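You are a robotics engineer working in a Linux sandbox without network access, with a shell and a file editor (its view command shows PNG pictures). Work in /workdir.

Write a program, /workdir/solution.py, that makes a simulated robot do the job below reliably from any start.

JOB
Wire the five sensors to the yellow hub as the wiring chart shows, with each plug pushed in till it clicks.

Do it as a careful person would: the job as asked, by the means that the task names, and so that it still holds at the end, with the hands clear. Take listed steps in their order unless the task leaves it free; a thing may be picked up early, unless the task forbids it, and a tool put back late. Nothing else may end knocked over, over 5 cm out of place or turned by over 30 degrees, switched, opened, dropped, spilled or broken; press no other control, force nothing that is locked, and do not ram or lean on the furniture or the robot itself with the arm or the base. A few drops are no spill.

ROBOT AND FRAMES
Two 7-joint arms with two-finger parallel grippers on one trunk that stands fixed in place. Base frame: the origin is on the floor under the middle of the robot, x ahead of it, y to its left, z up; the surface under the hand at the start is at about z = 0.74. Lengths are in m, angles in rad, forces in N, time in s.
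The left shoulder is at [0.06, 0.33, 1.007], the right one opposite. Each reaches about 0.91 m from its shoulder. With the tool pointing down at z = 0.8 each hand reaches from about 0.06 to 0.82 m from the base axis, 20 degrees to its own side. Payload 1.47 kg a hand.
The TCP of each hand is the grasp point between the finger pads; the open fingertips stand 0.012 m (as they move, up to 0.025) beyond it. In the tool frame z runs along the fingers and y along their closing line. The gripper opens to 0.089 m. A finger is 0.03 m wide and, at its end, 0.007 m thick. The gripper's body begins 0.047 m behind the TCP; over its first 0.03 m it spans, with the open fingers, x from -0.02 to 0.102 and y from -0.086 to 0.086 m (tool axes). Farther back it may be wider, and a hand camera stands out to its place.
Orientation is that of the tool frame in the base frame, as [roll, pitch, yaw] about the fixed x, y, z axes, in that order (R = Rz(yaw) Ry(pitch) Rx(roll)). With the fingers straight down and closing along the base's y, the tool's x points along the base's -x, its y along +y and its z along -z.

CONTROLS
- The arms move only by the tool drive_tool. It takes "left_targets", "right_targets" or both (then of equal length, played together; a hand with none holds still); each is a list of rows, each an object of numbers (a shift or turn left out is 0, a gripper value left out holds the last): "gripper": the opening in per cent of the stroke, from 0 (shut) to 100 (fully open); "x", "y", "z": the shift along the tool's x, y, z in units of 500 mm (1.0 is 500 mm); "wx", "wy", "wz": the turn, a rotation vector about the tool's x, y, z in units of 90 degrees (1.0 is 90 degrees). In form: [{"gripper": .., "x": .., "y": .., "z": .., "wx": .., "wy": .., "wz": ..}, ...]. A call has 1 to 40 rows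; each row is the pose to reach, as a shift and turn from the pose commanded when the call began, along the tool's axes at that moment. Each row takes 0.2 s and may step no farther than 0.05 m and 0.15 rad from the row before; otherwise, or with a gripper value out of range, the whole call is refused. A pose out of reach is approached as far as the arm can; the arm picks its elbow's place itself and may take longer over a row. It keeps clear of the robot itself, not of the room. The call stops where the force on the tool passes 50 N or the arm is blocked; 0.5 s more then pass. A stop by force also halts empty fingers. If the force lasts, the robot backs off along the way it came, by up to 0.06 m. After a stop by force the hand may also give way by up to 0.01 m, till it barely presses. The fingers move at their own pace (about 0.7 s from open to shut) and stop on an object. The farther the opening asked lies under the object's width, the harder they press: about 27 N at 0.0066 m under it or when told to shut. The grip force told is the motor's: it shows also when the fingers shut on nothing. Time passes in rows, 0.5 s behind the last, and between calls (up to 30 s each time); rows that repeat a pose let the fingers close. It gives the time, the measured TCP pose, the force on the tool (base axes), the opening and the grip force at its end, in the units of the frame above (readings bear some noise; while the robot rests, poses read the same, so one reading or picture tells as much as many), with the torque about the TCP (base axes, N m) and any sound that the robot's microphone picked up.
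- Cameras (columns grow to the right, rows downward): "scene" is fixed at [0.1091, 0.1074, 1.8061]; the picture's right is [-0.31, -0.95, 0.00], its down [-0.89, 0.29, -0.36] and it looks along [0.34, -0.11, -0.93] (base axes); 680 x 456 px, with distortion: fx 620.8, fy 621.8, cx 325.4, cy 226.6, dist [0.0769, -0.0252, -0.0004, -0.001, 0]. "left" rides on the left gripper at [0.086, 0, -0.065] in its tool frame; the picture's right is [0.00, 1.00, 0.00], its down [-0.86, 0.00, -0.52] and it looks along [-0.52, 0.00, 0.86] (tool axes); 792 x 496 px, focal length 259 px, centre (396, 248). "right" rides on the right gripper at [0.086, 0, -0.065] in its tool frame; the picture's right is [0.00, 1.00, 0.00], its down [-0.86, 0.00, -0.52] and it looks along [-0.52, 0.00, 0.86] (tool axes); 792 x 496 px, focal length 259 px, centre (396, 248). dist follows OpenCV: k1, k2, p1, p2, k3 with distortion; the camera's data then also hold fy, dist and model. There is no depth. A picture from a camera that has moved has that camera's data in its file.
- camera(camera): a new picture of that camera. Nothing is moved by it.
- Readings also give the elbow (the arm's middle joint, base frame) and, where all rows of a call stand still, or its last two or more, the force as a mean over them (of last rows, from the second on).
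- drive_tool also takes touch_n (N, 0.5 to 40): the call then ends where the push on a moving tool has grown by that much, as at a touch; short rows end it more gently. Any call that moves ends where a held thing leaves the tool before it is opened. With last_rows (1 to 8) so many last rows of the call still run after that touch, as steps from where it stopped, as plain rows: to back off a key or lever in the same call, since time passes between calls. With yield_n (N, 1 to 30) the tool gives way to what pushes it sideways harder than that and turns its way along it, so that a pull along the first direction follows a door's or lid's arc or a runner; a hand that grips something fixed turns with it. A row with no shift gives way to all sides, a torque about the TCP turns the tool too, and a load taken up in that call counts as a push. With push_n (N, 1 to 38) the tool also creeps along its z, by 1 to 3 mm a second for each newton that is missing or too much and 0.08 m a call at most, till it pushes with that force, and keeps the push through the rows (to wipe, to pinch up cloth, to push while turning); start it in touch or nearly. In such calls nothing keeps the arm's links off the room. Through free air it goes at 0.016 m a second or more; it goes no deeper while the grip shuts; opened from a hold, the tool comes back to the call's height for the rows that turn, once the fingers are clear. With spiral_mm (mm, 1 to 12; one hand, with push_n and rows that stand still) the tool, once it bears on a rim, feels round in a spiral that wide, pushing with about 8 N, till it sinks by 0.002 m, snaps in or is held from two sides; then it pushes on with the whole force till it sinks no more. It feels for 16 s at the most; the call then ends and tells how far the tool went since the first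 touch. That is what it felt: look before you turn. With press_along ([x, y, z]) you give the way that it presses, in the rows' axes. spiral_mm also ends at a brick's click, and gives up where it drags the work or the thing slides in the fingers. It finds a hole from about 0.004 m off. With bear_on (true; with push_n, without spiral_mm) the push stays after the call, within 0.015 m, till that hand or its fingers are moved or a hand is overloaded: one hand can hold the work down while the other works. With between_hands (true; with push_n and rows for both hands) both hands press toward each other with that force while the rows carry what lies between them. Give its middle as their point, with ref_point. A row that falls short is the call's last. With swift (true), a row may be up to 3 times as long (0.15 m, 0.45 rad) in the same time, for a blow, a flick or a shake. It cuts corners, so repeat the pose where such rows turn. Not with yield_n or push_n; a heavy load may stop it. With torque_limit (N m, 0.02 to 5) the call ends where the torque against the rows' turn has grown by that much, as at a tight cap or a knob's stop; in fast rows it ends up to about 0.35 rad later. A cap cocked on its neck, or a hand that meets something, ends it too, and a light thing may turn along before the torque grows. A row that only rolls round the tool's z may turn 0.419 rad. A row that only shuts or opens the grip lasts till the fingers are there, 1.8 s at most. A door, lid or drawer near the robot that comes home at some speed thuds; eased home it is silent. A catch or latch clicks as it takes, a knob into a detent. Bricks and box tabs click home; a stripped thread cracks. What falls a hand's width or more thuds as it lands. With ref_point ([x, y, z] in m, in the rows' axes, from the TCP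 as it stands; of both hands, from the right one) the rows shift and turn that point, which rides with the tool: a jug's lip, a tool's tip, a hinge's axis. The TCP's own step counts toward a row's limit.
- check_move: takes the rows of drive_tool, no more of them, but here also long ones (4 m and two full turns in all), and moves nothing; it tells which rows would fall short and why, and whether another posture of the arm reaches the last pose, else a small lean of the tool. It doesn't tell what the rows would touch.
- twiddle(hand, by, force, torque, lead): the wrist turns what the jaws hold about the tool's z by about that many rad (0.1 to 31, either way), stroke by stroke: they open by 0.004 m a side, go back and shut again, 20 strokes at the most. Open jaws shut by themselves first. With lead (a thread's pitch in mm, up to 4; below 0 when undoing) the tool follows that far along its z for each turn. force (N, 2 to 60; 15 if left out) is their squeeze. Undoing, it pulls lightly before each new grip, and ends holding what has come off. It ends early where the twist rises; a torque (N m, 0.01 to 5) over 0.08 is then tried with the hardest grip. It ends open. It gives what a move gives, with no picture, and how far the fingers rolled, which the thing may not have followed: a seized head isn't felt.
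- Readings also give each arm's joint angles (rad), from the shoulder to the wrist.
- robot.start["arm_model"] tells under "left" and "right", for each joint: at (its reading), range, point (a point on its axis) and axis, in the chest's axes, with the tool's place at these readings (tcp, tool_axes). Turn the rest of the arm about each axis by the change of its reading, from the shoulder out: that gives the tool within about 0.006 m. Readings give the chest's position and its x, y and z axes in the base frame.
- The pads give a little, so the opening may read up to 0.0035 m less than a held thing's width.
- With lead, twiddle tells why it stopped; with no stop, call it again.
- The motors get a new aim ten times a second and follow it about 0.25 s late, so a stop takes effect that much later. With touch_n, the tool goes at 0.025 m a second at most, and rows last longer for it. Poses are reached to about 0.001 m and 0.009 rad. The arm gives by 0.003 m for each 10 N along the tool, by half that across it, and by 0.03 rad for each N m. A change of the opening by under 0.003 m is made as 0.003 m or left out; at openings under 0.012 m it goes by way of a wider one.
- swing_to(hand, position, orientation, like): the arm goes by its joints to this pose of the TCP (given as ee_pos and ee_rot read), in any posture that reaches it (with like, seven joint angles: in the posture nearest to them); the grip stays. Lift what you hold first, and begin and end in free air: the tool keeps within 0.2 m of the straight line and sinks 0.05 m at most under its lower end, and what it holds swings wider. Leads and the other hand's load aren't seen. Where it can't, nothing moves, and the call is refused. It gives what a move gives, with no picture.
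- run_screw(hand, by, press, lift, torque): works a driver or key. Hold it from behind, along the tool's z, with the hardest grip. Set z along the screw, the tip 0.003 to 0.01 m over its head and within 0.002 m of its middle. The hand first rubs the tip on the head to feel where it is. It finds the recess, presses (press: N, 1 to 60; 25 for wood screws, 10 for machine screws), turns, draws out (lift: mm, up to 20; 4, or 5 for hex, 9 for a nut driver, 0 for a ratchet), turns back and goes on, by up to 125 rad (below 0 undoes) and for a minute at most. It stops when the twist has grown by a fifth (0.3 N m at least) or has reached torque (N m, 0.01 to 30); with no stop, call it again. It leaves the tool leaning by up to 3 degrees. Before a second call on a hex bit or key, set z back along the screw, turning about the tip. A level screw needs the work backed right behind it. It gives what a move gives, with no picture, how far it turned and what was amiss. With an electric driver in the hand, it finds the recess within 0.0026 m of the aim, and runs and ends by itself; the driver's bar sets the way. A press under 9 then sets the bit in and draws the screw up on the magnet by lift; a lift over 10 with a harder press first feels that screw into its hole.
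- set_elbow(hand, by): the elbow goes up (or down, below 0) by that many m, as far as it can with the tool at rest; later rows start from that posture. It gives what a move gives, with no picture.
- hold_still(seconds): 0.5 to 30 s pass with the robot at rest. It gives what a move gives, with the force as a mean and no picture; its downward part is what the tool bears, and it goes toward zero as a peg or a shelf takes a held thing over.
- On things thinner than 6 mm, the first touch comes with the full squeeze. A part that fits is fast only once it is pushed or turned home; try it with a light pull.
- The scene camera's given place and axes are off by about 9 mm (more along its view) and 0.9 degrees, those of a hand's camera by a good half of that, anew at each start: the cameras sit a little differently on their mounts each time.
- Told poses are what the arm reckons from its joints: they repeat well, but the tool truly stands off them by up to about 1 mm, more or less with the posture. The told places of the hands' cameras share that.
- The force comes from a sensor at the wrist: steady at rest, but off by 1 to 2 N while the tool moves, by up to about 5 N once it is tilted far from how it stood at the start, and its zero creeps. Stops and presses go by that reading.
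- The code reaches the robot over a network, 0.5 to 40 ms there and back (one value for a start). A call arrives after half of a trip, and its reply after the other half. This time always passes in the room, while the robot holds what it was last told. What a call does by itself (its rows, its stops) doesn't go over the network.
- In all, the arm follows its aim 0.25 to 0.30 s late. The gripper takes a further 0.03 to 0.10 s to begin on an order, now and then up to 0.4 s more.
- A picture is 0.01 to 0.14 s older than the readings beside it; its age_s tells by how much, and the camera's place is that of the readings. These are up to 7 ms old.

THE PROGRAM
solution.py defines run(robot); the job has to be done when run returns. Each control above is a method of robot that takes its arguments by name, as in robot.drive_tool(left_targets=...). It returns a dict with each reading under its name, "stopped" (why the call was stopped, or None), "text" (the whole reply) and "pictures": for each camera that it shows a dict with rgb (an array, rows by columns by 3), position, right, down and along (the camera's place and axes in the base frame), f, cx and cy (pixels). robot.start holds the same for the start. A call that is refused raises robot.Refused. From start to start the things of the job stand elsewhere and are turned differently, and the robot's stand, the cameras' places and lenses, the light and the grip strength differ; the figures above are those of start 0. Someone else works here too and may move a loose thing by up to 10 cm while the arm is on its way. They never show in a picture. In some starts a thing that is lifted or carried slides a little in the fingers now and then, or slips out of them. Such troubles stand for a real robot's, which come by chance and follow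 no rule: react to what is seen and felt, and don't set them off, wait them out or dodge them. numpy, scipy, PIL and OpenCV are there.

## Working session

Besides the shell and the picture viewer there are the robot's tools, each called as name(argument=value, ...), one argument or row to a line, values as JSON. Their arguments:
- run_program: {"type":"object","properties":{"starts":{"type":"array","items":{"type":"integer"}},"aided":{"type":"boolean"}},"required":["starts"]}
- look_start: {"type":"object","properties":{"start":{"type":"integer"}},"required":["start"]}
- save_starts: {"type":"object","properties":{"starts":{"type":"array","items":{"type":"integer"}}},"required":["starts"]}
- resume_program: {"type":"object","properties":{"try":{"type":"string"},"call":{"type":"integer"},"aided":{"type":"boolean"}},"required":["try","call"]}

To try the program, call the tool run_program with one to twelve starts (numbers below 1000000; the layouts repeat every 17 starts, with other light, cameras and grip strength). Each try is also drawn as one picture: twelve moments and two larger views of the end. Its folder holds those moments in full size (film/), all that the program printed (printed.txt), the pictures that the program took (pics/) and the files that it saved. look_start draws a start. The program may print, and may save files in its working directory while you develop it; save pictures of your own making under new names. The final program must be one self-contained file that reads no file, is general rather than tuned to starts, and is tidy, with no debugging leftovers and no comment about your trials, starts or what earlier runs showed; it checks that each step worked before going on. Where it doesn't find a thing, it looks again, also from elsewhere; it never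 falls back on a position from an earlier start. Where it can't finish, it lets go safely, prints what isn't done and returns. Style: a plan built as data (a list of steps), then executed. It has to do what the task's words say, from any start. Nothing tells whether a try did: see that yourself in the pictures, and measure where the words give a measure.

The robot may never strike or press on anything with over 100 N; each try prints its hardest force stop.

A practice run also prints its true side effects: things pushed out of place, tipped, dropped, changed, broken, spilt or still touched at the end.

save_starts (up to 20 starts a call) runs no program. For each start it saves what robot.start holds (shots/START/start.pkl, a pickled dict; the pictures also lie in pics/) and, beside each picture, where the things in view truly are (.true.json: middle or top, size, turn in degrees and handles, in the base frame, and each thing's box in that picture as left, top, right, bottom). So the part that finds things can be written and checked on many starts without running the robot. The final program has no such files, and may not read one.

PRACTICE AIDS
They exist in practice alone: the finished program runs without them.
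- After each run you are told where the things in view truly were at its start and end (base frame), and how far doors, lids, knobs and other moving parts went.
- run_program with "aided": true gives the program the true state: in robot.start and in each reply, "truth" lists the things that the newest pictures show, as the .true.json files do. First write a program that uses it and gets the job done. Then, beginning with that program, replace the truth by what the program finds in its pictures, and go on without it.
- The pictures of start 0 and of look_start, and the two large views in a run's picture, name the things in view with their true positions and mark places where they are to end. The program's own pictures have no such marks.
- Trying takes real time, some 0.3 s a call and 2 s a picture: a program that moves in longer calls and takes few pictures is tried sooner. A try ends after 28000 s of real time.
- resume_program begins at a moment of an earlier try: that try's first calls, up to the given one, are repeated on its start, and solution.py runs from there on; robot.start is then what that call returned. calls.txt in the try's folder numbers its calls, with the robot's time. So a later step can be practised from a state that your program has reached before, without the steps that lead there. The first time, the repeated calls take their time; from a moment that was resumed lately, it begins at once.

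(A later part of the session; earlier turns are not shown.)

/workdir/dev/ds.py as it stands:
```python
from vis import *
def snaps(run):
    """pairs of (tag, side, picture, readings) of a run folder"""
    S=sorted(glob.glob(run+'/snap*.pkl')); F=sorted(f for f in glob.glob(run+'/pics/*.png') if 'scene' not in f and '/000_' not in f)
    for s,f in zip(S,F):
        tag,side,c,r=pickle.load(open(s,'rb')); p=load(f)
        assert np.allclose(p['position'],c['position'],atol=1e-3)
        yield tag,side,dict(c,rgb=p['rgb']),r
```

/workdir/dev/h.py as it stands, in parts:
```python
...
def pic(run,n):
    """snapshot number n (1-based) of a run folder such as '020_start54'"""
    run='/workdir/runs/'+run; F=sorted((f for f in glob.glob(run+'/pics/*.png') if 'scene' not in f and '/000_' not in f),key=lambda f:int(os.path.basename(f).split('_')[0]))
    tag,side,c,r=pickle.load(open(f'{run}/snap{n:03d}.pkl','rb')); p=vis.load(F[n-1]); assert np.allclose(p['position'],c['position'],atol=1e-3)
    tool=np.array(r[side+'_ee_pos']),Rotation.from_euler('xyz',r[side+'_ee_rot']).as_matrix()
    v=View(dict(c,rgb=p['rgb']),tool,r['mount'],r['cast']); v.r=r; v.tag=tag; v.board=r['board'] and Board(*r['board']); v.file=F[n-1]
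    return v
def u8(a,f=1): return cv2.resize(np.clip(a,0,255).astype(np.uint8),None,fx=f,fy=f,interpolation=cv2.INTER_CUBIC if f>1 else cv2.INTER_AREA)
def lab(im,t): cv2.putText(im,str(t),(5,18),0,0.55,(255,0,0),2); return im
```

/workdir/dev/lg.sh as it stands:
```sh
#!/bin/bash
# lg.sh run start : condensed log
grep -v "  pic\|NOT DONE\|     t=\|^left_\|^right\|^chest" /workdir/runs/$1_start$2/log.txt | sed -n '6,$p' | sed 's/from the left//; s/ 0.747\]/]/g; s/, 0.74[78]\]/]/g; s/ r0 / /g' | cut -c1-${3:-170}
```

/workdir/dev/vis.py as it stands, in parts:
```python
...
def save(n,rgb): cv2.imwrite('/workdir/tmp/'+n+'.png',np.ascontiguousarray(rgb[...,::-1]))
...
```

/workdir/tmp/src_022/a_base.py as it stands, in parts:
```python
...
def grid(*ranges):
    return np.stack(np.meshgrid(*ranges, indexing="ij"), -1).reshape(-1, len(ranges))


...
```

```bash
cd /workdir/dev; cat src/d4_plugs.py src/d1_view.py
```

```text
# ---------------------------------------------------------------- finding plugs

def plug_pattern():
    """Sample points of a plug: distance from the tip, offset sideways and toward the eye, and weights."""
    body, tail = np.arange(24.5, 40, 2.5), [49, 52, 55]
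    groups = [(grid(body, [-6, -3, 0, 3, 6], [7.5]), 0.30, 0), (grid([24.5], [-4, 0, 4], [7.5]), 0.15, 0),
              (grid(tail, [-1, 1], [3]), 0.15, 0), (grid([44], [-3.5, 3.5], [5.5]), 0.05, 0),
              (grid([21.3], [-4, 0, 4], [7.5]), -0.15, 0), (grid([13, 16, 19], [-5, 0, 5], [7.5]), -0.15, 0),
              (grid(body, [-9.5, 9.5], [7.5]), -0.25, 0), (grid(tail, [-5.5, 5.5], [3]), -0.15, 0),
              (grid([2, 5, 8], [-2.5, 2.5], [4.5]), -0.1, 0.15), (grid([2, 5], [-8, 8], [4.5]), 0, -0.1)]
    s, side, radius = np.vstack([points for points, _, _ in groups]).T / 1000
    weights = np.vstack([np.tile([colour, dark], (len(points), 1)) / len(points) for points, colour, dark in groups])
    return s, side, np.sqrt(np.maximum(radius ** 2 - side ** 2, 0)), weights.T / 0.8


PATTERN = plug_pattern()


def posed(params):
    """Plugs from rows of the body's x, y, z, heading and rise."""
    way = level(params[..., 3]) * np.cos(params[..., 4:]) + UP * np.sin(params[..., 4:])
    return Plug(params[..., :3] + 0.033 * way, way)


def plug_score(views, hue):
    """A function that rates rows of plug parameters by how well the views bear them out, up to about 1."""
    s, side, toward, weights = PATTERN
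    masks = [(cv2.GaussianBlur(view.coloured(hue), (0, 0), 0.8),
              np.clip((np.percentile(view.light[::4, ::4], 75) - view.light - 0.2) / 0.5, 0, 1)) for view in views]

    def score(params):
        plugs, total = posed(params), 0
        for view, images in zip(views, masks):
            across = unit(np.cross(plugs.way, view.place - params[:, :3]))[:, None]
            way = plugs.way[:, None]
            points = plugs.tip[:, None] - s[:, None] * way + side[:, None] * across + toward[:, None] * np.cross(across, way)
            total = total + sum(view.sample(image, points) @ weight for image, weight in zip(images, weights))
        return total / len(views)
    return score


def blobs(view, hue):
    """Pixels in the middle of patches of this hue that are about as thick as a plug's body near the table."""
    mask = cv2.morphologyEx((view.coloured(hue) > 0.4).astype(np.uint8), cv2.MORPH_CLOSE, np.ones((3, 3)))
    thickness = cv2.GaussianBlur(cv2.distanceTransform(mask, cv2.DIST_L2, 5), (0, 0), 1)
    pixels = np.argwhere((thickness > 2.2) & (thickness == cv2.dilate(thickness, np.ones((9, 9)))))[:, ::-1]
    depth = (view.on_level(pixels, TABLE + PLUG_RADIUS) - view.place) @ view.axes[:, 2]
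    radius = thickness[pixels[:, 1], pixels[:, 0]] * depth / view.focal
    return pixels[(radius > 0.0045) & (radius < 0.0125) & (depth < 0.6)]


def distinct(plugs):
    kept = []
    for plug in sorted(plugs, key=lambda plug: -plug.match):
        if all(np.linalg.norm(plug.at(0.033) - other.at(0.033)) > 0.0125 for other in kept):
            kept.append(plug)
    return kept


def fit_plug(score, trials, steps):
    """The plug that fits best, starting from the best of the trials."""
    params, match = climb(score, trials[score(trials).argmax()], steps, 3)
    return replace(posed(params), match=match)


FLAT_STEPS, FREE_STEPS = [0.0012, 0.0012, 0, 0.08, 0], [0.0012, 0.0012, 0.002, 0.08, 0.12]


def plug_trials(middles, rises):
    turns = grid(HEADINGS, rises, [-0.004, 0, 0.004])
    return np.vstack([np.column_stack([middle + turns[:, 2:] * level(turns[:, 0]), turns[:, :2]]) for middle in middles])


def lying_plugs(view, hue, board):
    """The plugs of this hue that seem to lie flat on the table, each with the hue that it shows, the surest first."""
    score, plugs = plug_score([view], hue), []
    for middle in view.on_level(blobs(view, hue), TABLE + PLUG_RADIUS):
        if board.gap(middle) > 0:
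            plug = fit_plug(score, plug_trials([middle], [0]), FLAT_STEPS)
            plug.hue = np.angle(view.sample(view.chroma, plug.at(np.array([0.028, 0.033, 0.038])) + 0.005 * UP).mean())
            plugs.append(plug)
    return distinct([plug for plug in plugs if plug.match > 0.55])


def leads_in(view, board):
    """The leads that lie in a view with both of their plugs."""
    hues = {round(plug.hue, 1) for hue in np.radians(np.arange(0, 360, 15)) for plug in lying_plugs(view, hue, board)}
    plugs, leads = distinct([plug for hue in hues for plug in lying_plugs(view, hue, board)]), []
    while plugs:
        alike = [plug for plug in plugs if abs(wrap(plug.hue - plugs[0].hue)) < 0.25]
        plugs = [plug for plug in plugs if plug not in alike]
        if len(alike) > 1 and alike[0].match + alike[1].match > 1.36:
            leads.append(Lead(alike[0].hue + wrap(alike[1].hue - alike[0].hue) / 2, alike[:2]))
    return leads


def plugs_in_space(views, hue, board, seated):
    """The plugs of this hue but the seated ones that two views agree on, wherever they lie or hang, the surest first."""
    likeness, plugs, done = plug_score(views, hue), [], []

    def score(params):
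        ends = posed(params[:, None]).at(np.array([NUT[0], 0.042]))
        return likeness(params) - 25 * np.maximum(board.floor(ends) + PLUG_RADIUS - 0.001 - ends[..., 2], 0).sum(1)

    heights = TABLE + PLUG_RADIUS + np.arange(0, 0.085, 0.004)
    for view, other in (views, views[::-1]):
        mask = cv2.GaussianBlur(other.coloured(hue), (0, 0), 2.5)
        for pixel in blobs(view, hue):
            middles = view.on_level(pixel, heights[:, None])
            if any(np.linalg.norm(middles[:, None] - plug.balls()[2:, :3], axis=2).min() < 0.01 for plug in seated):
                continue
            agreement = other.sample(mask, middles)
            best = np.argsort(-agreement)[:4]
            if agreement.max() < 0.6 or any(np.linalg.norm(middles[best[0]] - middle) < 0.007 for middle in done):
                continue
            done.append(middles[best[0]])
            plug = fit_plug(score, plug_trials(middles[best], np.radians([-80, -55, -30, -12, 0, 12, 30])), FREE_STEPS)
            if plug.middle[2] < TABLE + 0.014 and board.gap(plug.at(np.array([0, 0.05]))).min() > 0:
                flat = fit_plug(score, plug_trials(middles[:1], [0]), FLAT_STEPS)
                plug = flat if flat.match > plug.match - 0.06 else plug
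            plugs.append(plug)
    return distinct([plug for plug in plugs if plug.match > (0.55 if plug.flat else 0.62)])


def closer_look(view, hue, plug):
    """A plug's pose made more exact by a near view, or None where it is not as expected."""
    start = np.r_[plug.at(0.033), bearing(plug.way), np.arcsin(plug.way[2])]
    trials = start + grid(*[spread(-0.006, 0.006, 0.003)] * 2, [0], [-0.15, 0, 0.15], [0])
    seen = fit_plug(plug_score([view], hue), trials, FLAT_STEPS)
    return seen if seen.match > 0.5 and np.linalg.norm(seen.middle - plug.middle) < 0.008 else None


def covered_spots(views, hue, board):
    """Points of the table beside the board that show this hue in all the views."""
    points = board.world(grid(spread(-0.26, 0.2, 0.002), spread(-0.6, 0.6, 0.002), [TABLE + 0.003]))
    points = points[np.min([view.sample(view.coloured(hue, 0.15), points) for view in views], axis=0) > 0.25]
    return np.unique(np.round(points[board.gap(points) > 0] / 0.004), axis=0) * 0.004


def held_plug(view, hue, expected):
    """The plug in the fingers, in tool axes, from where its coloured body begins; None if that does not show."""
    place, axes = view.tool
    plug, step = Plug(place + axes @ expected.tip, axes @ expected.way), 0.0002
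    middle = plug.at(NUT[1]) + PLUG_RADIUS * np.cross(axes[:, 1], plug.way)
    image, _ = view.patch((view.chroma * np.exp(-1j * hue)).real, middle, -plug.way, axes[:, 1], (0.022, 0.0045), step)
    profile = np.median(image, axis=1)
    slide = edge(profile, step, 0, 0.0135, 0.0008)
    if slide is None:
        return None
    k = round(len(profile) / 2 + slide / step)
    if profile[k + 10:k + 40].mean() - profile[k - 40:k - 10].mean() < 0.35:
        return None
    return Plug(expected.at(slide), expected.way)


def nose_excess(view, held):
    """How much too long the held plug's dark nose looks against the table, as it does when it is pitched up."""
    place, axes = view.tool
    way, step = axes @ held.way, 0.0002
    rim = place + axes @ held.at(-0.003) - 0.0045 * np.cross(axes[:, 1], way)
    image, _ = view.patch(view.red, rim, way, axes[:, 1], (0.012, 0.002), step)
    return edge(np.log(np.median(image, axis=1) + 25), step, 0.001, 0.008, 0.0005) or 0.0


def shows_plug(view, hue, plug):
    return view.sample(view.coloured(hue), plug.at(np.linspace(0.026, 0.04, 6))).mean() > 0.4


def socket_hole(view, top):
    """Where the socket's dark hole shows inside its bright ring, or None."""
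    step, ahead, left = 0.0002, level(0.0), level(np.pi / 2)
    image, points = view.patch(view.light, top, ahead, left, (0.0102, 0.0102), step)
    u, v = np.mgrid[-31:32, -31:32] * step
    radius, sector = np.hypot(u, v), np.floor(np.arctan2(v, u) / np.pi * 2) % 4
    contrasts = []
    for k in range(4):
        hole, ring = ((sector == k) & (np.abs(radius - middle) < 0.0007) for middle in (0.0039, 0.0055))
        contrasts.append(cv2.matchTemplate(image, (ring / ring.sum() - hole / hole.sum()).astype(np.float32), cv2.TM_CCORR))
    fit = np.mean(contrasts, 0) + np.min(contrasts, 0)
    i, j = np.unravel_index(fit.argmax(), fit.shape)
    return points[31 + i, 31 + j] if np.min(contrasts, 0)[i, j] > 0.06 else None


# ---------------------------------------------------------------- pictures

FREE_ROWS = 278  # the fingers never show above this row of a hand camera's picture


class View:
    """A hand camera's picture with the pose it was taken from; mount corrects how the camera sits."""

    def __init__(self, picture, tool=None, mount=np.zeros(6), neutral=np.zeros(2)):
        self.rgb = np.asarray(picture["rgb"], np.float32)
        self.told_place = np.array(picture["position"], float)
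        self.told_axes = np.column_stack([picture[name] for name in ("right", "down", "along")])
        self.focal, self.centre = picture["f"], np.array([picture["cx"], picture["cy"]], float)
        self.tool, self.neutral = tool, neutral
        self.remount(mount)

    def remount(self, mount):
        self.place, self.axes = self.told_place + self.told_axes @ mount[:3], self.told_axes @ turn(mount[3:])
        return self

    def project(self, points):
        local = (points - self.place) @ self.axes
        return self.centre + self.focal * local[..., :2] / np.maximum(local[..., 2:], 1e-4)

    def rays(self, pixels):
        """Directions through pixels, scaled to unit depth."""
        flat = (np.asarray(pixels, float) - self.centre) / self.focal
        return flat @ self.axes[:, :2].T + self.axes[:, 2]

    def on_level(self, pixels, z):
        rays = self.rays(pixels)
        return self.place + rays * (z - self.place[2]) / np.minimum(rays[..., 2:], -1e-3)

    def shows(self, points, rows=FREE_ROWS):
        pixels = self.project(points)
        return ((pixels > 2) & (pixels < [self.rgb.shape[1] - 3, rows])).all(-1)

    def sample(self, image, points):
        return map_coordinates(image, np.moveaxis(self.project(points)[..., ::-1], -1, 0), order=1)

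    def patch(self, image, middle, first, second, halves, step):
        """A rectified piece of a plane, and its points."""
        a, b = (np.arange(-round(half / step), round(half / step) + 1) * step for half in halves)
        points = middle + a[:, None, None] * first + b[:, None] * second
        return self.sample(image, points), points

    @cached_property
    def red(self):
        return np.ascontiguousarray(self.rgb[..., 0])

    @cached_property
    def white(self):
        return self.rgb.min(2)

    @cached_property
    def logs(self):
        return np.log(cv2.GaussianBlur(self.rgb, (0, 0), 0.6) + 10)

    @cached_property
    def light(self):
        return self.logs.mean(2)

    @cached_property
    def chroma(self):
        """Red and blue against green, as complex numbers: the angle is the hue, the size the vividness."""
        cast = self.logs[..., ::2] - self.logs[..., 1:2] - self.neutral.astype(np.float32)
        return cast[..., 0] + 1j * cast[..., 1]

    def coloured(self, hue, least=0.2):
        """From 0 to 1: how surely each pixel has this hue."""
        turned = self.chroma * np.complex64(np.exp(-1j * hue))
        return np.clip((turned.real - least) / 0.3, 0, 1) * np.clip((0.42 - np.abs(np.angle(turned))) / 0.2, 0, 1)


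def table_cast(view):
    """The chroma halfway between the table's and plain grey, from a view in which the table prevails."""
    logs = view.logs[view.light > np.percentile(view.light, 60)]
    return np.median(logs[:, ::2] - logs[:, 1:2], axis=0) + [-0.03, 0.07]


def edge(profile, step, around, reach, blur):
    """The offset from a profile's middle of its steepest rise within reach of around, or None."""
    slope = gaussian_filter1d(profile, blur / step, order=1)
    offsets = (np.arange(len(slope)) - (len(slope) - 1) / 2) * step
    inside = np.flatnonzero(np.abs(offsets - around) < reach)
    k = inside[slope[inside].argmax()]
    if k in (inside[0], inside[-1]) or slope[k] <= 0:
        return None
    return offsets[k] + 0.5 * step * (slope[k - 1] - slope[k + 1]) / (slope[k - 1] - 2 * slope[k] + slope[k + 1])
```

```bash
cd /workdir/dev; python3 - <<'E'
from h import *
ims=[lab(u8(pic('022_start61',n).rgb),n) for n in (41,43,86,88)]
vis.save('a',vis.grid(ims,2))
E
```

```text
(no output)
```

View /workdir/tmp/a.png

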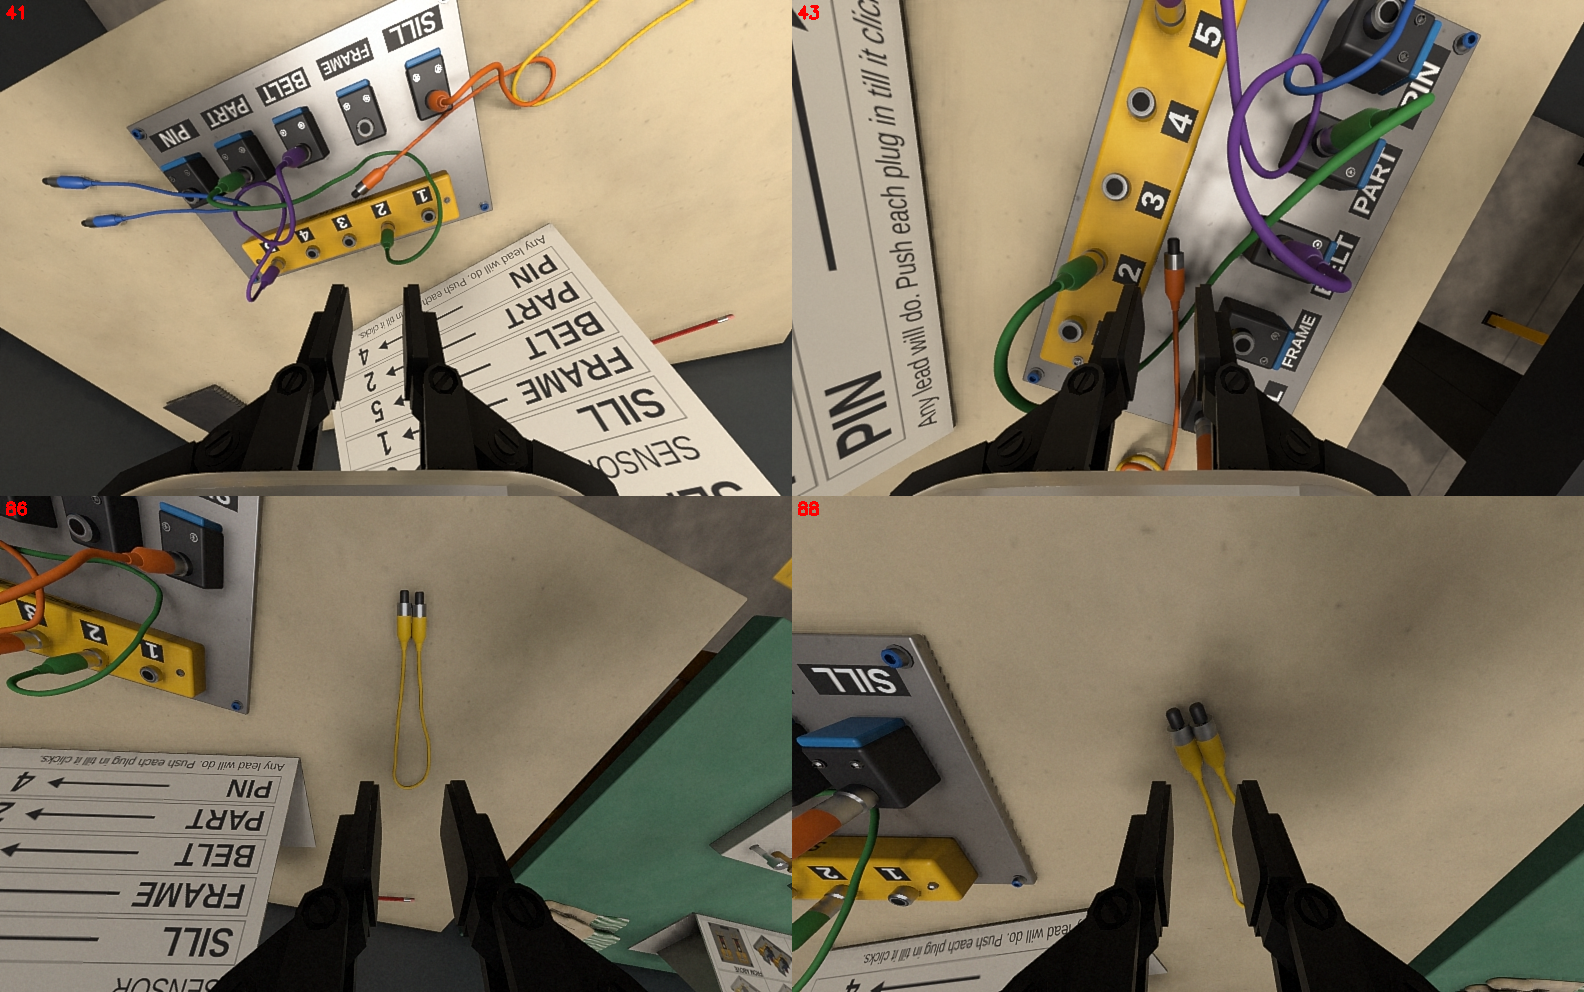

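```bash
cd /workdir/dev; ./lg.sh 022 64 | grep -v "nose\|closed" | cut -c1-200 | awk '/did not|fell short|stuck|slid|no hand|not /{f=1} {print}' | sed -n '18,110p'
```

```text
  insert calls 20 tilt 1 aim [0.1 0.2] t=206
>> done: sensor 4 
  found purple [[ 0.46  -0.32  ] h203 m0.88]<pu [0.461, -0.319,] h204 t90> [[ 0.479 -0.362 ] h203 m0.85]<pu [0.479, -0.361,] h204 t90> 233
  route to 9: cost 1.3 right s60 [[ 0.479 -0.362 ] h203 m0.85] None
  hover socket 9 heading 50 slide 1.5 hole [-0.551  0.19   0.   ]
  insert calls 17 tilt 1 aim [ 2.1 -1.1] t=263
>> done: port 5
  found purple [[ 0.55  -0.418 ] h243 m0.83]<pu [0.55, -0.416] h62 t90> 104
  route to 2: cost 3.4 right s20 [[ 0.55  -0.418 ] h243 m0.83] stage [[ 0.578 -0.394 ] h240 m1.00]
  lay [-0.013 -0.29 ] -120 2.2
  hover socket 2 heading 210 slide 1.6 hole [-0.756  0.09   0.   ]
  insert calls 48 tilt 4 aim [15.9  2.4] t=348
  lay [-0.013 -0.29 ] -120 2.4
>> sensor 3 : the plug did not click
  found purple [[ 0.56  -0.383  0.755] h299 r-30 m0.87]<pu [0.559, -0.382, 0.755] h79 t61> 48
  route to 2: cost 4.5 right s40 [[ 0.56  -0.383  0.755] h299 r-30 m0.87] stage [[ 0.484 -0.414 ] h240 m1.00]
  lay [-0.107 -0.31 ] -120 2.4
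  hover socket 2 heading 210 slide 1.6 hole [-0.929  0.19   0.   ]
  insert calls 40 tilt 1 aim [-1.3  0.2] t=428
  lay [-0.107 -0.31 ] -120 2.5
>> sensor 3 : the plug did not click
  found purple [[ 0.502 -0.395  0.751] h234 r-14 m0.87]<pu [0.501, -0.393, 0.751] h61 t73> 31
  route to 2: cost 3.5 right s40 [[ 0.502 -0.395  0.751] h234 r-14 m0.87] stage [[ 0.443 -0.393 ] h220 m1.00]
  lay [-0.147 -0.29 ] -140 2.6
  hover socket 2 heading 210 slide 1.5 hole [-0.67  0.04  0.  ]
  insert calls 24 tilt 0 aim [ 0.3 -0. ] t=494
>> done: sensor 3 
  found orange [[0.444 0.219] h168 m0.92]<or [0.444, 0.22] h168 t90> [[0.487 0.332] h148 m0.76]<or [0.486, 0.332] h147 t90> 302
  route to 0: cost 2.2 left s60 [[0.444 0.219] h168 m0.92] None
  hover socket 0 heading 300 slide 0.8 hole [-0.82 -0.22  0.  ]
  insert calls 17 tilt 1 aim [0.9 0.2] t=556
>> done: sensor 1 
  found orange [[0.507 0.216] h91 m0.91]<or [0.507, 0.216] h92 t90> 74
  route to 7: cost 3.3 left s0 [[0.507 0.216] h91 m0.91] stage [[0.541 0.214] h100 m1.00]
  lay [-0.053  0.31 ] 100 1.8
  hover socket 7 heading 230 slide 0.4 hole [-1.127  0.099  0.   ]
  insert calls 19 tilt 0 aim [0.8 0.3] t=616
>> done: port 3
  found yellow [[0.495 0.35 ] h165 m0.91]<ye [0.495, 0.349,] h165 t90> [[0.507 0.394] h165 m0.89]<ye [0.507, 0.394,] h165 t90> 317
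  route to 5: cost 2.0 left s60 [[0.495 0.35 ] h165 m0.91] None
  hover socket 5 heading 40 slide 0.3 hole [-0.729  0.22   0.   ]
  insert calls 18 tilt 1 aim [ 0.7 -0.3] t=667
>> done: port 1
  found yellow [[0.526 0.248] h108 m0.86]<ye [0.527, 0.247] h108 t90> 86
  route to 1: cost 2.9 right s60 [[0.526 0.248] h108 m0.86] None
  hover socket 1 heading 210 slide 0.4 hole [-0.41 -0.11  0.  ]
  insert calls 36 tilt 1 aim [-2.7 -0.8] t=733
  lay [-0.067  0.37 ] 100 -2.1
>> sensor 2 : the plug did not click
  found yellow [[0.533 0.246] h141 m0.88]<ye [0.533, 0.246] h321 t90> 135
  route to 1: cost 4.3 left s0 [[0.533 0.246] h141 m0.88] stage [[0.484 0.243] h140 m1.00]
  lay [-0.107  0.34 ] 140 2.5
  hover socket 1 heading 70 slide 0.3 hole [-0.521  0.555  0.   ]
  insert calls 45 tilt 3 aim [1.  2.1] t=844
  lay [-0.107  0.34 ] 140 2.7
>> sensor 2 : the plug did not find the hole
  found yellow [[0.512 0.182] h176 m0.88]<ye [0.513, 0.183,] h356 t90> 140
  route to 1: cost 3.7 left s0 [[0.512 0.182] h176 m0.88] stage [[0.483 0.168] h200 m1.00]
  lay [-0.107  0.27 ] -160 -2.5
  hover socket 1 heading 250 slide 0.7 hole [-0.248 -0.197  0.   ]
  insert calls 22 tilt 1 aim [ 0.2 -0.3] t=909
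>> done: sensor 2 
  found blue [[ 0.506 -0.499 ] h195 m0.88]<bl [0.505, -0.498,] h195 t90> [[ 0.494 -0.454 ] h194 m0.85]<bl [0.494, -0.454] h195 t90> 98
  route to 4: cost 1.9 right s60 [[ 0.494 -0.454 ] h194 m0.85] None
  hover socket 4 heading 70 slide 1.8 hole [-0.316 -0.009  0.   ]
  insert calls 16 tilt 1 aim [ 1.4 -0.5] t=961
>> done: sensor 5 
  found blue [[ 0.604 -0.292 ] h353 m0.78]<bl [0.602, -0.292] h354 t90> 116
  route to 8: cost 5.2 right s20 ASIDE [[ 0.604 -0.292 ] h353 m0.78] stage [[ 0.705 -0.319 ] h20 m1.00]
>> port 4: the fingers did not close on the plug
  found blue [[ 0.604 -0.287 ] h359 m0.83]<bl [0.602, -0.288,] h359 t90> 108
  route to 8: cost 4.6 right s0 [[ 0.604 -0.287 ] h359 m0.83] stage [[ 0.637 -0.327 ] h40 m1.00]
>> port 4: the fingers did not close on the plug
  found blue [[ 0.603 -0.288 ] h0 m0.82]<bl [0.602, -0.288,] h359 t90> 89
  route to 8: cost 4.5 right s0 [[ 0.603 -0.288 ] h0 m0.82] stage [[ 0.665 -0.409 ] h20 m1.00]
>> port 4: the fingers did not close on the plug
  found blue [[ 0.603 -0.288 ] h0 m0.82]<bl [0.602, -0.288,] h359 t90> 87
  route to 8: cost 4.4 right s0 [[ 0.603 -0.288 ] h0 m0.82] stage [[ 0.701 -0.325 ] h280 m1.00]
>> port 4: the fingers did not close on the plug
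  found blue [[ 0.604 -0.287 ] h0 m0.81]<bl [0.602, -0.288,] h359 t90> 89
  route to 8: cost 4.6 right s20 [[ 0.604 -0.287 ] h0 m0.81] stage [[ 0.705 -0.349 ] h20 m1.00]
  lay [ 0.107 -0.25 ] 20 -0.8
     !! drive_tool None stopped in row 2 (right hand): the held thing left the tool; the commanded pose is now the measured one
     SHORT [ 0.601 -0.289  0.84 ] [ 0.704 -0.349  0.788] [ 0.987 19.996] [20. 20.] [ 0.33  0.26 -0.24  2.26  0.12  0.28 -0.02] clock: 1088.0
rig
>> port 4: the right hand fell short (stopped in row 2 (right hand): the held thing left the tool; the commanded pose is now the measured one)
     !! drive_tool pop None
  lay [ 0.173 -0.44 ] -40 1.1
>> done: free a lead that is stuck
>> done: look for a plug that has popped out
  found blue [[ 0.772 -0.541 ] h5 m0.74]<bl [0.769, -0.539, 0.749] h2 t83> 94
  route to 4: cost 2.3 right s60 [[ 0.772 -0.541 ] h5 m0.74] None
  hover socket 4 heading 110 slide 1.6 hole [-0.342  0.231  0.   ]
```

```bash
cd /workdir/dev; for s in 51 62 63; do echo == $s; ./lg.sh 022 $s | grep -B7 -A1 "did not\|fell short\|stuck\|slid out\|no hand\|pop" | grep -v "nose" | cut -c1-190; done
```

```text
== 51
  closed w=0.0148 gf=2.5  z 0.7475 ('or', 90) [ 0.5 -0.2 -0.5]
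  lay [-0.133  0.34 ] 119 2.2
  closed w=0.0148 gf=23.9  z 0.7474 ('or', 90) [ 0.1 -0.6 -0.4]
  hover socket 7 heading 250 slide 0.5 hole [ 0.556 -0.649  0.   ]
  insert calls 18 tilt 4 aim [-0.1  0.6] t=353
>> done: port 3
     !! drive_tool pop None
     !! swing_to thud None
--
  route to 5: cost 2.6 left s60 [[0.485 0.382] h188 m0.90] None
  closed w=0.0148 gf=24.5  z 0.7495 ('ye', 90) [-0.2  0.1 -1.5]
  hover socket 5 heading 0 slide 0.2 hole [ 0.  -0.6  0. ]
  insert calls 18 tilt 1 aim [ 1.8 -0.3] t=404
>> done: port 1
>> port 5 is empty again
>> done: look for a plug that has popped out
  found purple [[0.302 0.111] h169 m0.80]<pu [0.304, 0.108, 0.751] h168 t73> 57
--
  closed w=0.0148 gf=24.0  z 0.7469 ('bl', 90) [-0.8 -0.2  0.1]
  hover socket 4 heading 70 slide 0.7 hole [ 0.308 -0.846  0.   ]
  insert calls 17 tilt 1 aim [ 1.3 -0.3] t=711
>> done: sensor 5 
  found blue [[ 0.691 -0.319 ] h333 m0.78]<bl [0.691, -0.318] h154 t90> 83
  route to 8: cost 5.6 right s0 [[ 0.691 -0.319 ] h333 m0.78] stage [[ 0.596 -0.334 ] h260 m1.00]
>> port 4: the fingers did not close on the plug
  found blue [[ 0.692 -0.319 ] h333 m0.86]<bl [0.692, -0.317] h153 t90> 78
  route to 8: cost 5.7 right s0 [[ 0.692 -0.319 ] h333 m0.86] stage [[ 0.637 -0.424 ] h280 m1.00]
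>> port 4: the fingers did not close on the plug
  found blue [[ 0.694 -0.317 ] h333 m0.86]<bl [0.694, -0.315] h153 t90> 68
  route to 8: cost 5.7 right s0 [[ 0.694 -0.317 ] h333 m0.86] stage [[ 0.596 -0.394 ] h260 m1.00]
>> port 4: the fingers did not close on the plug
  found blue [[ 0.693 -0.317 ] h334 m0.77]<bl [0.694, -0.314] h155 t90> 85
== 62
  closed w=0.0148 gf=1.6  z 0.7475 ('or', 90) [-0.4 -0.1 -0.5]
  lay [-0.173  0.37 ] 119 2.6
  closed w=0.0148 gf=22.3  z 0.7495 ('or', 90) [-0.5  0.1 -1.5]
  hover socket 7 heading 250 slide 0.9 hole [-0.504 -0.077  0.   ]
  insert calls 45 tilt 1 aim [-1.3 -1.7] t=416
  lay [-0.173  0.37 ] 119 2.7
>> port 3: the plug did not find the hole
  found orange [[0.372 0.32 ] h88 m0.92]<or [0.373, 0.32] h268 t90> 149
--
  found blue [[ 0.362 -0.424 ] h203 m0.88]<bl [0.363, -0.426,] h204 t90> [[ 0.381 -0.466 ] h204 m0.87]<bl [0.382, -0.467,] h204 t90> 230
  route to 4: cost 1.5 right s60 [[ 0.362 -0.424 ] h203 m0.88] None
  closed w=0.0148 gf=22.3  z 0.7476 ('bl', 90) [-1.4 -0.1 -0.6]
  hover socket 4 heading 70 slide 1.2 hole [-0.368  0.718  0.   ]
  insert calls 45 tilt 4 aim [0.8 1.4] t=682
  lay [ 0.173 -0.44 ] -80 2.1
>> sensor 5 : the plug did not find the hole
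  found blue [[ 0.755 -0.477 ] h356 m0.69]<bl [0.754, -0.478] h355 t87> 183
== 63
  hover socket 6 heading 210 slide -0.0 hole [-0.273 -0.073  0.   ]
  insert calls 21 tilt 0 aim [1.1 0.4] t=78
>> done: port 2
  found green [[0.551 0.097] h161 m0.86]<gr [0.551, 0.096] h168 t88> 135
  route to 3: cost 6.0 left s0 [[0.551 0.097] h161 m0.86] stage [[0.544 0.137] h220 m1.00]
  closed w=0.0144 gf=25.3  z 0.7475 ('gr', 88) [-0.6 -0.2  0.5]
  lay [-0.147  0.24 ] -140 -2.2
>> sensor 4 : the plug slid out of the fingers
  found green [[0.562 0.143] h150 m0.89]<gr [0.561, 0.142,] h151 t90> 87
--
  route to 5: cost 8.4 left s25 NOSE LETGO [[0.629 0.2   0.748] h126 r-5 m0.82] stage [[0.586 0.335] h108 m1.00]
  closed w=0.0092 gf=28.0  z 0.7456 ('ye', 90) [-0.1  0.5 -0.7]
  lay [-0.107  0.43 ] 108 2.1
  found yellow [[0.607 0.218] h138 m0.88]<ye [0.607, 0.218] h318 t90> [[0.639 0.236] h114 m0.87]<ye [0.639, 0.236] h294 t90> 222
  route to 5: cost 3.6 left s0 [[0.639 0.236] h114 m0.87] stage [[0.622 0.285] h100 m1.00]
  closed w=0.0148 gf=1.5  z 0.7475 ('ye', 90) [-0.9 -0.3 -0.5]
  lay [-0.072  0.38 ] 100 1.7
>> port 1: the plug slid out of the fingers
  found yellow [[0.598 0.241] h128 m0.91]<ye [0.599, 0.241] h307 t90> [[0.629 0.247] h102 m0.90]<ye [0.629, 0.247] h282 t90> 192
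  route to 5: cost 4.0 left s0 [[0.598 0.241] h128 m0.91] stage [[0.572 0.274] h120 m1.00]
  closed w=0.0148 gf=1.1  z 0.7475 ('ye', 89) [-0.4  0.2  0.5]
  lay [-0.12  0.37] 119 2.0
>> port 1: the plug slid out of the fingers
  found yellow [[0.59  0.238] h130 m0.89]<ye [0.59, 0.238] h310 t90> [[0.625 0.237] h101 m0.85]<ye [0.624, 0.236] h282 t90> 209
  route to 5: cost 3.7 left s0 [[0.59  0.238] h130 m0.89] stage [[0.585 0.304] h120 m1.00]
  closed w=0.0148 gf=1.6  z 0.7475 ('ye', 90) [-1.3  0.2  0.5]
  lay [-0.107  0.4  ] 119 2.0
>> port 1: the plug slid out of the fingers
  found yellow [[0.611 0.246] h127 m0.87]<ye [0.61, 0.245] h306 t90> [[0.642 0.235 0.748] h103 r-5 m0.76]<ye [0.642, 0.234] h284 t90> 230
```

```bash
cd /workdir/dev; for s in 64 51; do grep -B1 "did not close" /workdir/runs/022_start$s/log.txt | cut -c1-150; done; grep -B3 "slid out" /workdir/runs/022_start63/log.txt | cut -c1-150; cat /workdir/runs/022_start64/calls.txt | head -5;  ls /workdir/runs/022_start64 | grep -v snap
```

```text
  pic 85 t=980 wall=2195 pick_up<g right [ 0.594 -0.288  0.841] [-7. 20.] q [ 0.4  0.2 -0.3  2.3 -0.   0.3  0.3]
>> port 4: the fingers did not close on the plug
--
  pic 88 t=1005 wall=2225 pick_up<g right [ 0.61  -0.287  0.841] [-1.  0.] q [ 0.3  0.4 -0.3  1.9  0.2  0.9 -0. ]
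>> port 4: the fingers did not close on the plug
--
  pic 91 t=1030 wall=2255 pick_up<g right [ 0.611 -0.288  0.842] [ 0. -0.] q [ 0.4  0.4 -0.3  1.9  0.2  0.9 -0. ]
>> port 4: the fingers did not close on the plug
--
  pic 94 t=1056 wall=2282 pick_up<g right [ 0.612 -0.288  0.841] [ 0. -0.] q [ 0.3  0.4 -0.3  1.9  0.2  0.9 -0. ]
>> port 4: the fingers did not close on the plug
  pic 84 t=726 wall=1540 pick_up<g right [ 0.697 -0.322  0.84 ] [-26.   0.] q [ 0.2  0.7 -0.3  1.4  0.2  1.   0.3]
>> port 4: the fingers did not close on the plug
--
  pic 87 t=746 wall=1563 pick_up<g right [ 0.699 -0.323  0.841] [-27.   0.] q [ 0.2  0.7 -0.3  1.4  0.2  1.   0.4]
>> port 4: the fingers did not close on the plug
--
  pic 90 t=768 wall=1594 pick_up<g right [ 0.701 -0.32   0.841] [-27.   0.] q [ 0.2  0.7 -0.3  1.4  0.2  1.1  0.4]
>> port 4: the fingers did not close on the plug
  closed w=0.0144 gf=25.3  z 0.7475 ('gr', 88) [-0.6 -0.2  0.5]
  lay [-0.147  0.24 ] -140 -2.2
  pic 18 t=110 wall=217 settle<g left [0.557 0.15  0.77 ] [-140.   60.] q [-0.1  1.1  0.2  1.1  0.5  1.7 -2.5]
>> sensor 4 from the left: the plug slid out of the fingers
--
  closed w=0.0148 gf=1.5  z 0.7475 ('ye', 90) [-0.9 -0.3 -0.5]
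  lay [-0.072  0.38 ] 100 1.7
  pic 61 t=540 wall=1181 settle<g left [0.624 0.268 0.766] [100.  60.] q [ 0.7  1.2 -0.5  1.2 -0.4  1.5  2.2]
>> port 1: the plug slid out of the fingers
--
  lay [-0.12  0.37] 119 2.0
  pic 65 t=572 wall=1241 settle<g left [0.581 0.259 0.766] [120.  60.] q [ 0.6  1.3 -0.4  0.9 -0.2  1.8  2.4]
  pic 66 t=578 wall=1250 settle<g left [0.581 0.259 0.765] [120.  60.] q [ 0.6  1.3 -0.4  0.9 -0.2  1.8  2.4]
>> port 1: the plug slid out of the fingers
--
  closed w=0.0148 gf=1.6  z 0.7475 ('ye', 90) [-1.3  0.2  0.5]
  lay [-0.107  0.4  ] 119 2.0
  pic 70 t=612 wall=1307 settle<g left [0.594 0.289 0.766] [120.  60.] q [ 0.6  1.3 -0.5  0.9 -0.2  1.8  2.4]
>> port 1: the plug slid out of the fingers
1 3.9 s swing_to
2 5.4 s swing_to
3 5.4 s camera
4 7.8 s drive_tool
5 11.3 s swing_to
calls.txt
film
film.png
log.txt
pics
printed.txt
solution.py
```

```bash
cd /workdir/dev; python3 - <<'E'
from h import *
def c(v): return u8(v.rgb[60:400,200:600],1.3)
ims=[lab(c(pic('022_start'+str(s),n)),(s,n)) for s,n in ((64,85),(64,88),(51,84),(63,18),(63,61),(63,65))]
vis.save('a',vis.grid(ims,3))
E
```

```text
(no output)
```

View /workdir/tmp/a.png

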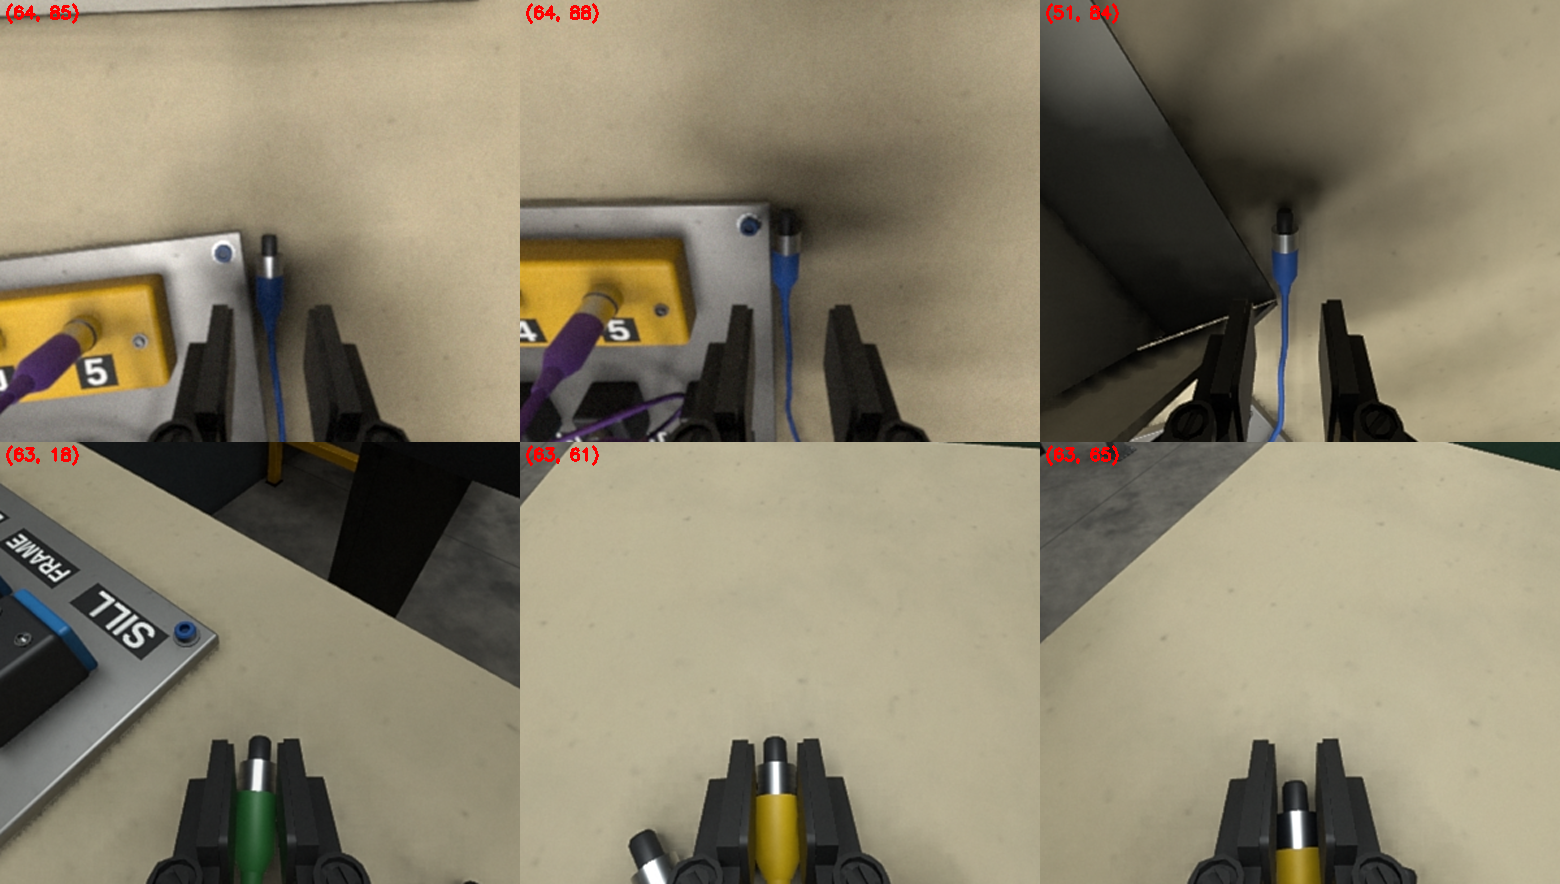

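```bash
cd /workdir/dev; grep -n "blocked\|refused\|pop" /workdir/runs/022_start57/log.txt | cut -c1-260; n=$(grep -n "blocked" /workdir/runs/022_start57/log.txt | head -1 | cut -d: -f1); sed -n "$((n-32)),$((n+8))p" /workdir/runs/022_start57/log.txt | cut -c1-220 | grep -v "     t=" ; n=$(grep -n "pop" /workdir/runs/022_start51/log.txt | head -1 | cut -d: -f1); sed -n "$((n-32)),$((n+8))p" /workdir/runs/022_start51/log.txt | cut -c1-220 | grep -v "     t="; grep -l "blocked" /workdir/runs/02[0-2]_*/log.txt; grep -c " pop " /workdir/runs/02[0-2]_*/log.txt | grep -v ":0"
```

```text
54:     !! drive_tool pop None
59:>> done: look for a plug that has popped out
99:     !! drive_tool pop None
104:>> done: look for a plug that has popped out
241:>> swing_to was refused: it found no way there; nothing moved
307:     !! drive_tool None stopped in row 4 (left hand): the arm was blocked; the commanded pose is now the measured one
308:     !! swing_to pop, thud None
347:>> done: look for a plug that has popped out
382:     !! drive_tool pop None
387:>> done: look for a plug that has popped out
  pic 60 t=520 wall=1088 look<look_twice left [0.587 0.399 0.989] [-140.   -0.] q [ 0.2  0.2 -0.3  1.7  0.1  1.2 -2.6]
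  pic 61 t=522 wall=1091 look_twice<rescan left [0.663 0.307 0.988] [-140.   -0.] q [ 0.2  0.5 -0.3  1.4  0.1  1.3 -2.5]
  found orange [[0.447 0.351 0.747] h161 r0 m0.90]<or [0.446, 0.35, 0.748] h162 t90> 152
  route to 7: cost 2.7 left s60 [[0.447 0.351 0.747] h161 r0 m0.90] None
  pic 62 t=532 wall=1105 pick_up<g left [0.488 0.337 0.824] [161.  60.] q [ 0.4  1.  -0.4  1.2 -0.   2.   2.8]
  pic 63 t=540 wall=1118 settle<g left [0.464 0.344 0.765] [161.  60.] q [ 0.4  1.  -0.4  1.4  0.   1.8  2.8]
  nose -0.1 s=27.9 90
  closed w=0.0149 gf=20.3  z 0.7474 ('or', 90) [ 0.7  0.4 -0.4]
  pic 64 t=552 wall=1164 hover<g left [ 0.682 -0.014  0.871] [-130.  -30.] q [ 0.6  1.   0.1  0.9 -0.6  1.3 -1.4]
  hover socket 7 heading 230 slide -0.4 hole [ 0.104 -0.435  0.   ]
  insert calls 20 tilt 1 aim [-1.1  0.5] t=570
>> done: port 3
     !! drive_tool None stopped in row 4 (left hand): the arm was blocked; the commanded pose is now the measured one
     !! swing_to pop, thud None
  pic 65 t=578 wall=1267 look<look_twice left [0.595 0.489 0.987] [-140.   -0.] q [ 0.   0.3 -0.4  1.6  0.1  1.2 -2.8]
  pic 66 t=580 wall=1273 look_twice<rescan left [0.672 0.398 0.988] [-140.   -0.] q [ 0.1  0.5 -0.3  1.3  0.2  1.3 -2.6]
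  found yellow [[0.546 0.455 0.747] h181 r0 m0.91]<ye [0.546, 0.454, 0.747] h181 t90> [[0.546 0.5   0.747] h181 r0 m0.89]<ye [0.545, 0.5, 0.747] h181 t90> 291
  route to 5: cost 4.1 left s0 [[0.546 0.455 0.747] h181 r0 m0.91] stage [[0.557 0.452 0.747] h140 r0 m1.00]
  pic 67 t=590 wall=1296 pick_up<g left [0.539 0.455 0.841] [-179.   -0.] q [ 0.3  0.3 -0.5  2.1  0.2  0.8  2.8]
  closed w=0.0149 gf=1.9  z 0.7475 ('ye', 90) [-1.4  0.3  0.5]
  lay [-0.133  0.45 ] 140 2.0
  pic 35 t=300 wall=627 look<look_twice left [0.415 0.319 0.987] [-160.    0.] q [ 0.4 -0.4 -0.3  2.4 -0.1  1.2 -2.6]
  pic 36 t=301 wall=629 look_twice<rescan left [0.456 0.206 0.988] [-160.    0.] q [ 0.5 -0.2 -0.2  2.2 -0.   1.2 -2.4]
  found orange [[0.363 0.265 0.747] h113 r0 m0.85]<or [0.363, 0.266, 0.748] h113 t90> 83
  route to 7: cost 3.3 left s0 [[0.363 0.265 0.747] h113 r0 m0.85] stage [[0.408 0.294 0.747] h120 r0 m1.00]
  pic 37 t=312 wall=646 pick_up<g left [0.359 0.272 0.84 ] [113.  -0.] q [ 0.4 -0.4 -0.2  2.8 -0.1  0.7  2.2]
  closed w=0.0148 gf=2.5  z 0.7475 ('or', 90) [ 0.5 -0.2 -0.5]
  lay [-0.133  0.34 ] 119 2.2
  pic 38 t=326 wall=675 settle<g left [0.417 0.277 0.766] [120.  60.] q [ 0.7  0.7 -0.3  1.9 -0.4  1.5  2.7]
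  nose -0.5 s=26.9 90
  closed w=0.0148 gf=23.9  z 0.7474 ('or', 90) [ 0.1 -0.6 -0.4]
  pic 39 t=337 wall=708 hover<g left [ 0.537 -0.067  0.869] [-110.  -30.] q [ 0.9  0.8 -0.1  1.1 -0.4  1.4 -1. ]
  hover socket 7 heading 250 slide 0.5 hole [ 0.556 -0.649  0.   ]
  insert calls 18 tilt 4 aim [-0.1  0.6] t=353
>> done: port 3
     !! drive_tool pop None
     !! swing_to thud None
  pic 40 t=360 wall=766 look<look_twice left [0.53  0.419 0.988] [-140.   -0.] q [ 0.2  0.  -0.4  2.   0.   1.2 -2.6]
  pic 41 t=362 wall=770 look_twice<rescan left [0.608 0.326 0.987] [-140.   -0.] q [ 0.3  0.3 -0.3  1.7  0.1  1.2 -2.5]
  found yellow [[0.485 0.382 0.747] h188 r0 m0.90]<ye [0.485, 0.383, 0.747] h187 t90> [[0.48  0.427 0.747] h187 r0 m0.88]<ye [0.479, 0.429, 0.747] h187 t90> 313
  route to 5: cost 2.6 left s60 [[0.485 0.382 0.747] h188 r0 m0.90] None
  pic 42 t=372 wall=783 pick_up<g left [0.505 0.385 0.824] [-172.   60.] q [ 0.2  1.2 -0.6  0.9  0.4  2.2  2.9]
  pic 43 t=379 wall=792 settle<g left [0.503 0.385 0.769] [-172.   60.] q [ 0.1  1.3 -0.6  0.9  0.4  2.1  2.9]
  nose -0.5 s=27.8 90
/workdir/runs/022_start57/log.txt
/workdir/runs/020_start57/log.txt:1
/workdir/runs/020_start63/log.txt:1
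/workdir/runs/021_start52/log.txt:1
/workdir/runs/021_start57/log.txt:1
/workdir/runs/021_start65/log.txt:1
/workdir/runs/021_start66/log.txt:1
/workdir/runs/022_start51/log.txt:1
/workdir/runs/022_start57/log.txt:3
/workdir/runs/022_start61/log.txt:1
/workdir/runs/022_start64/log.txt:1
```

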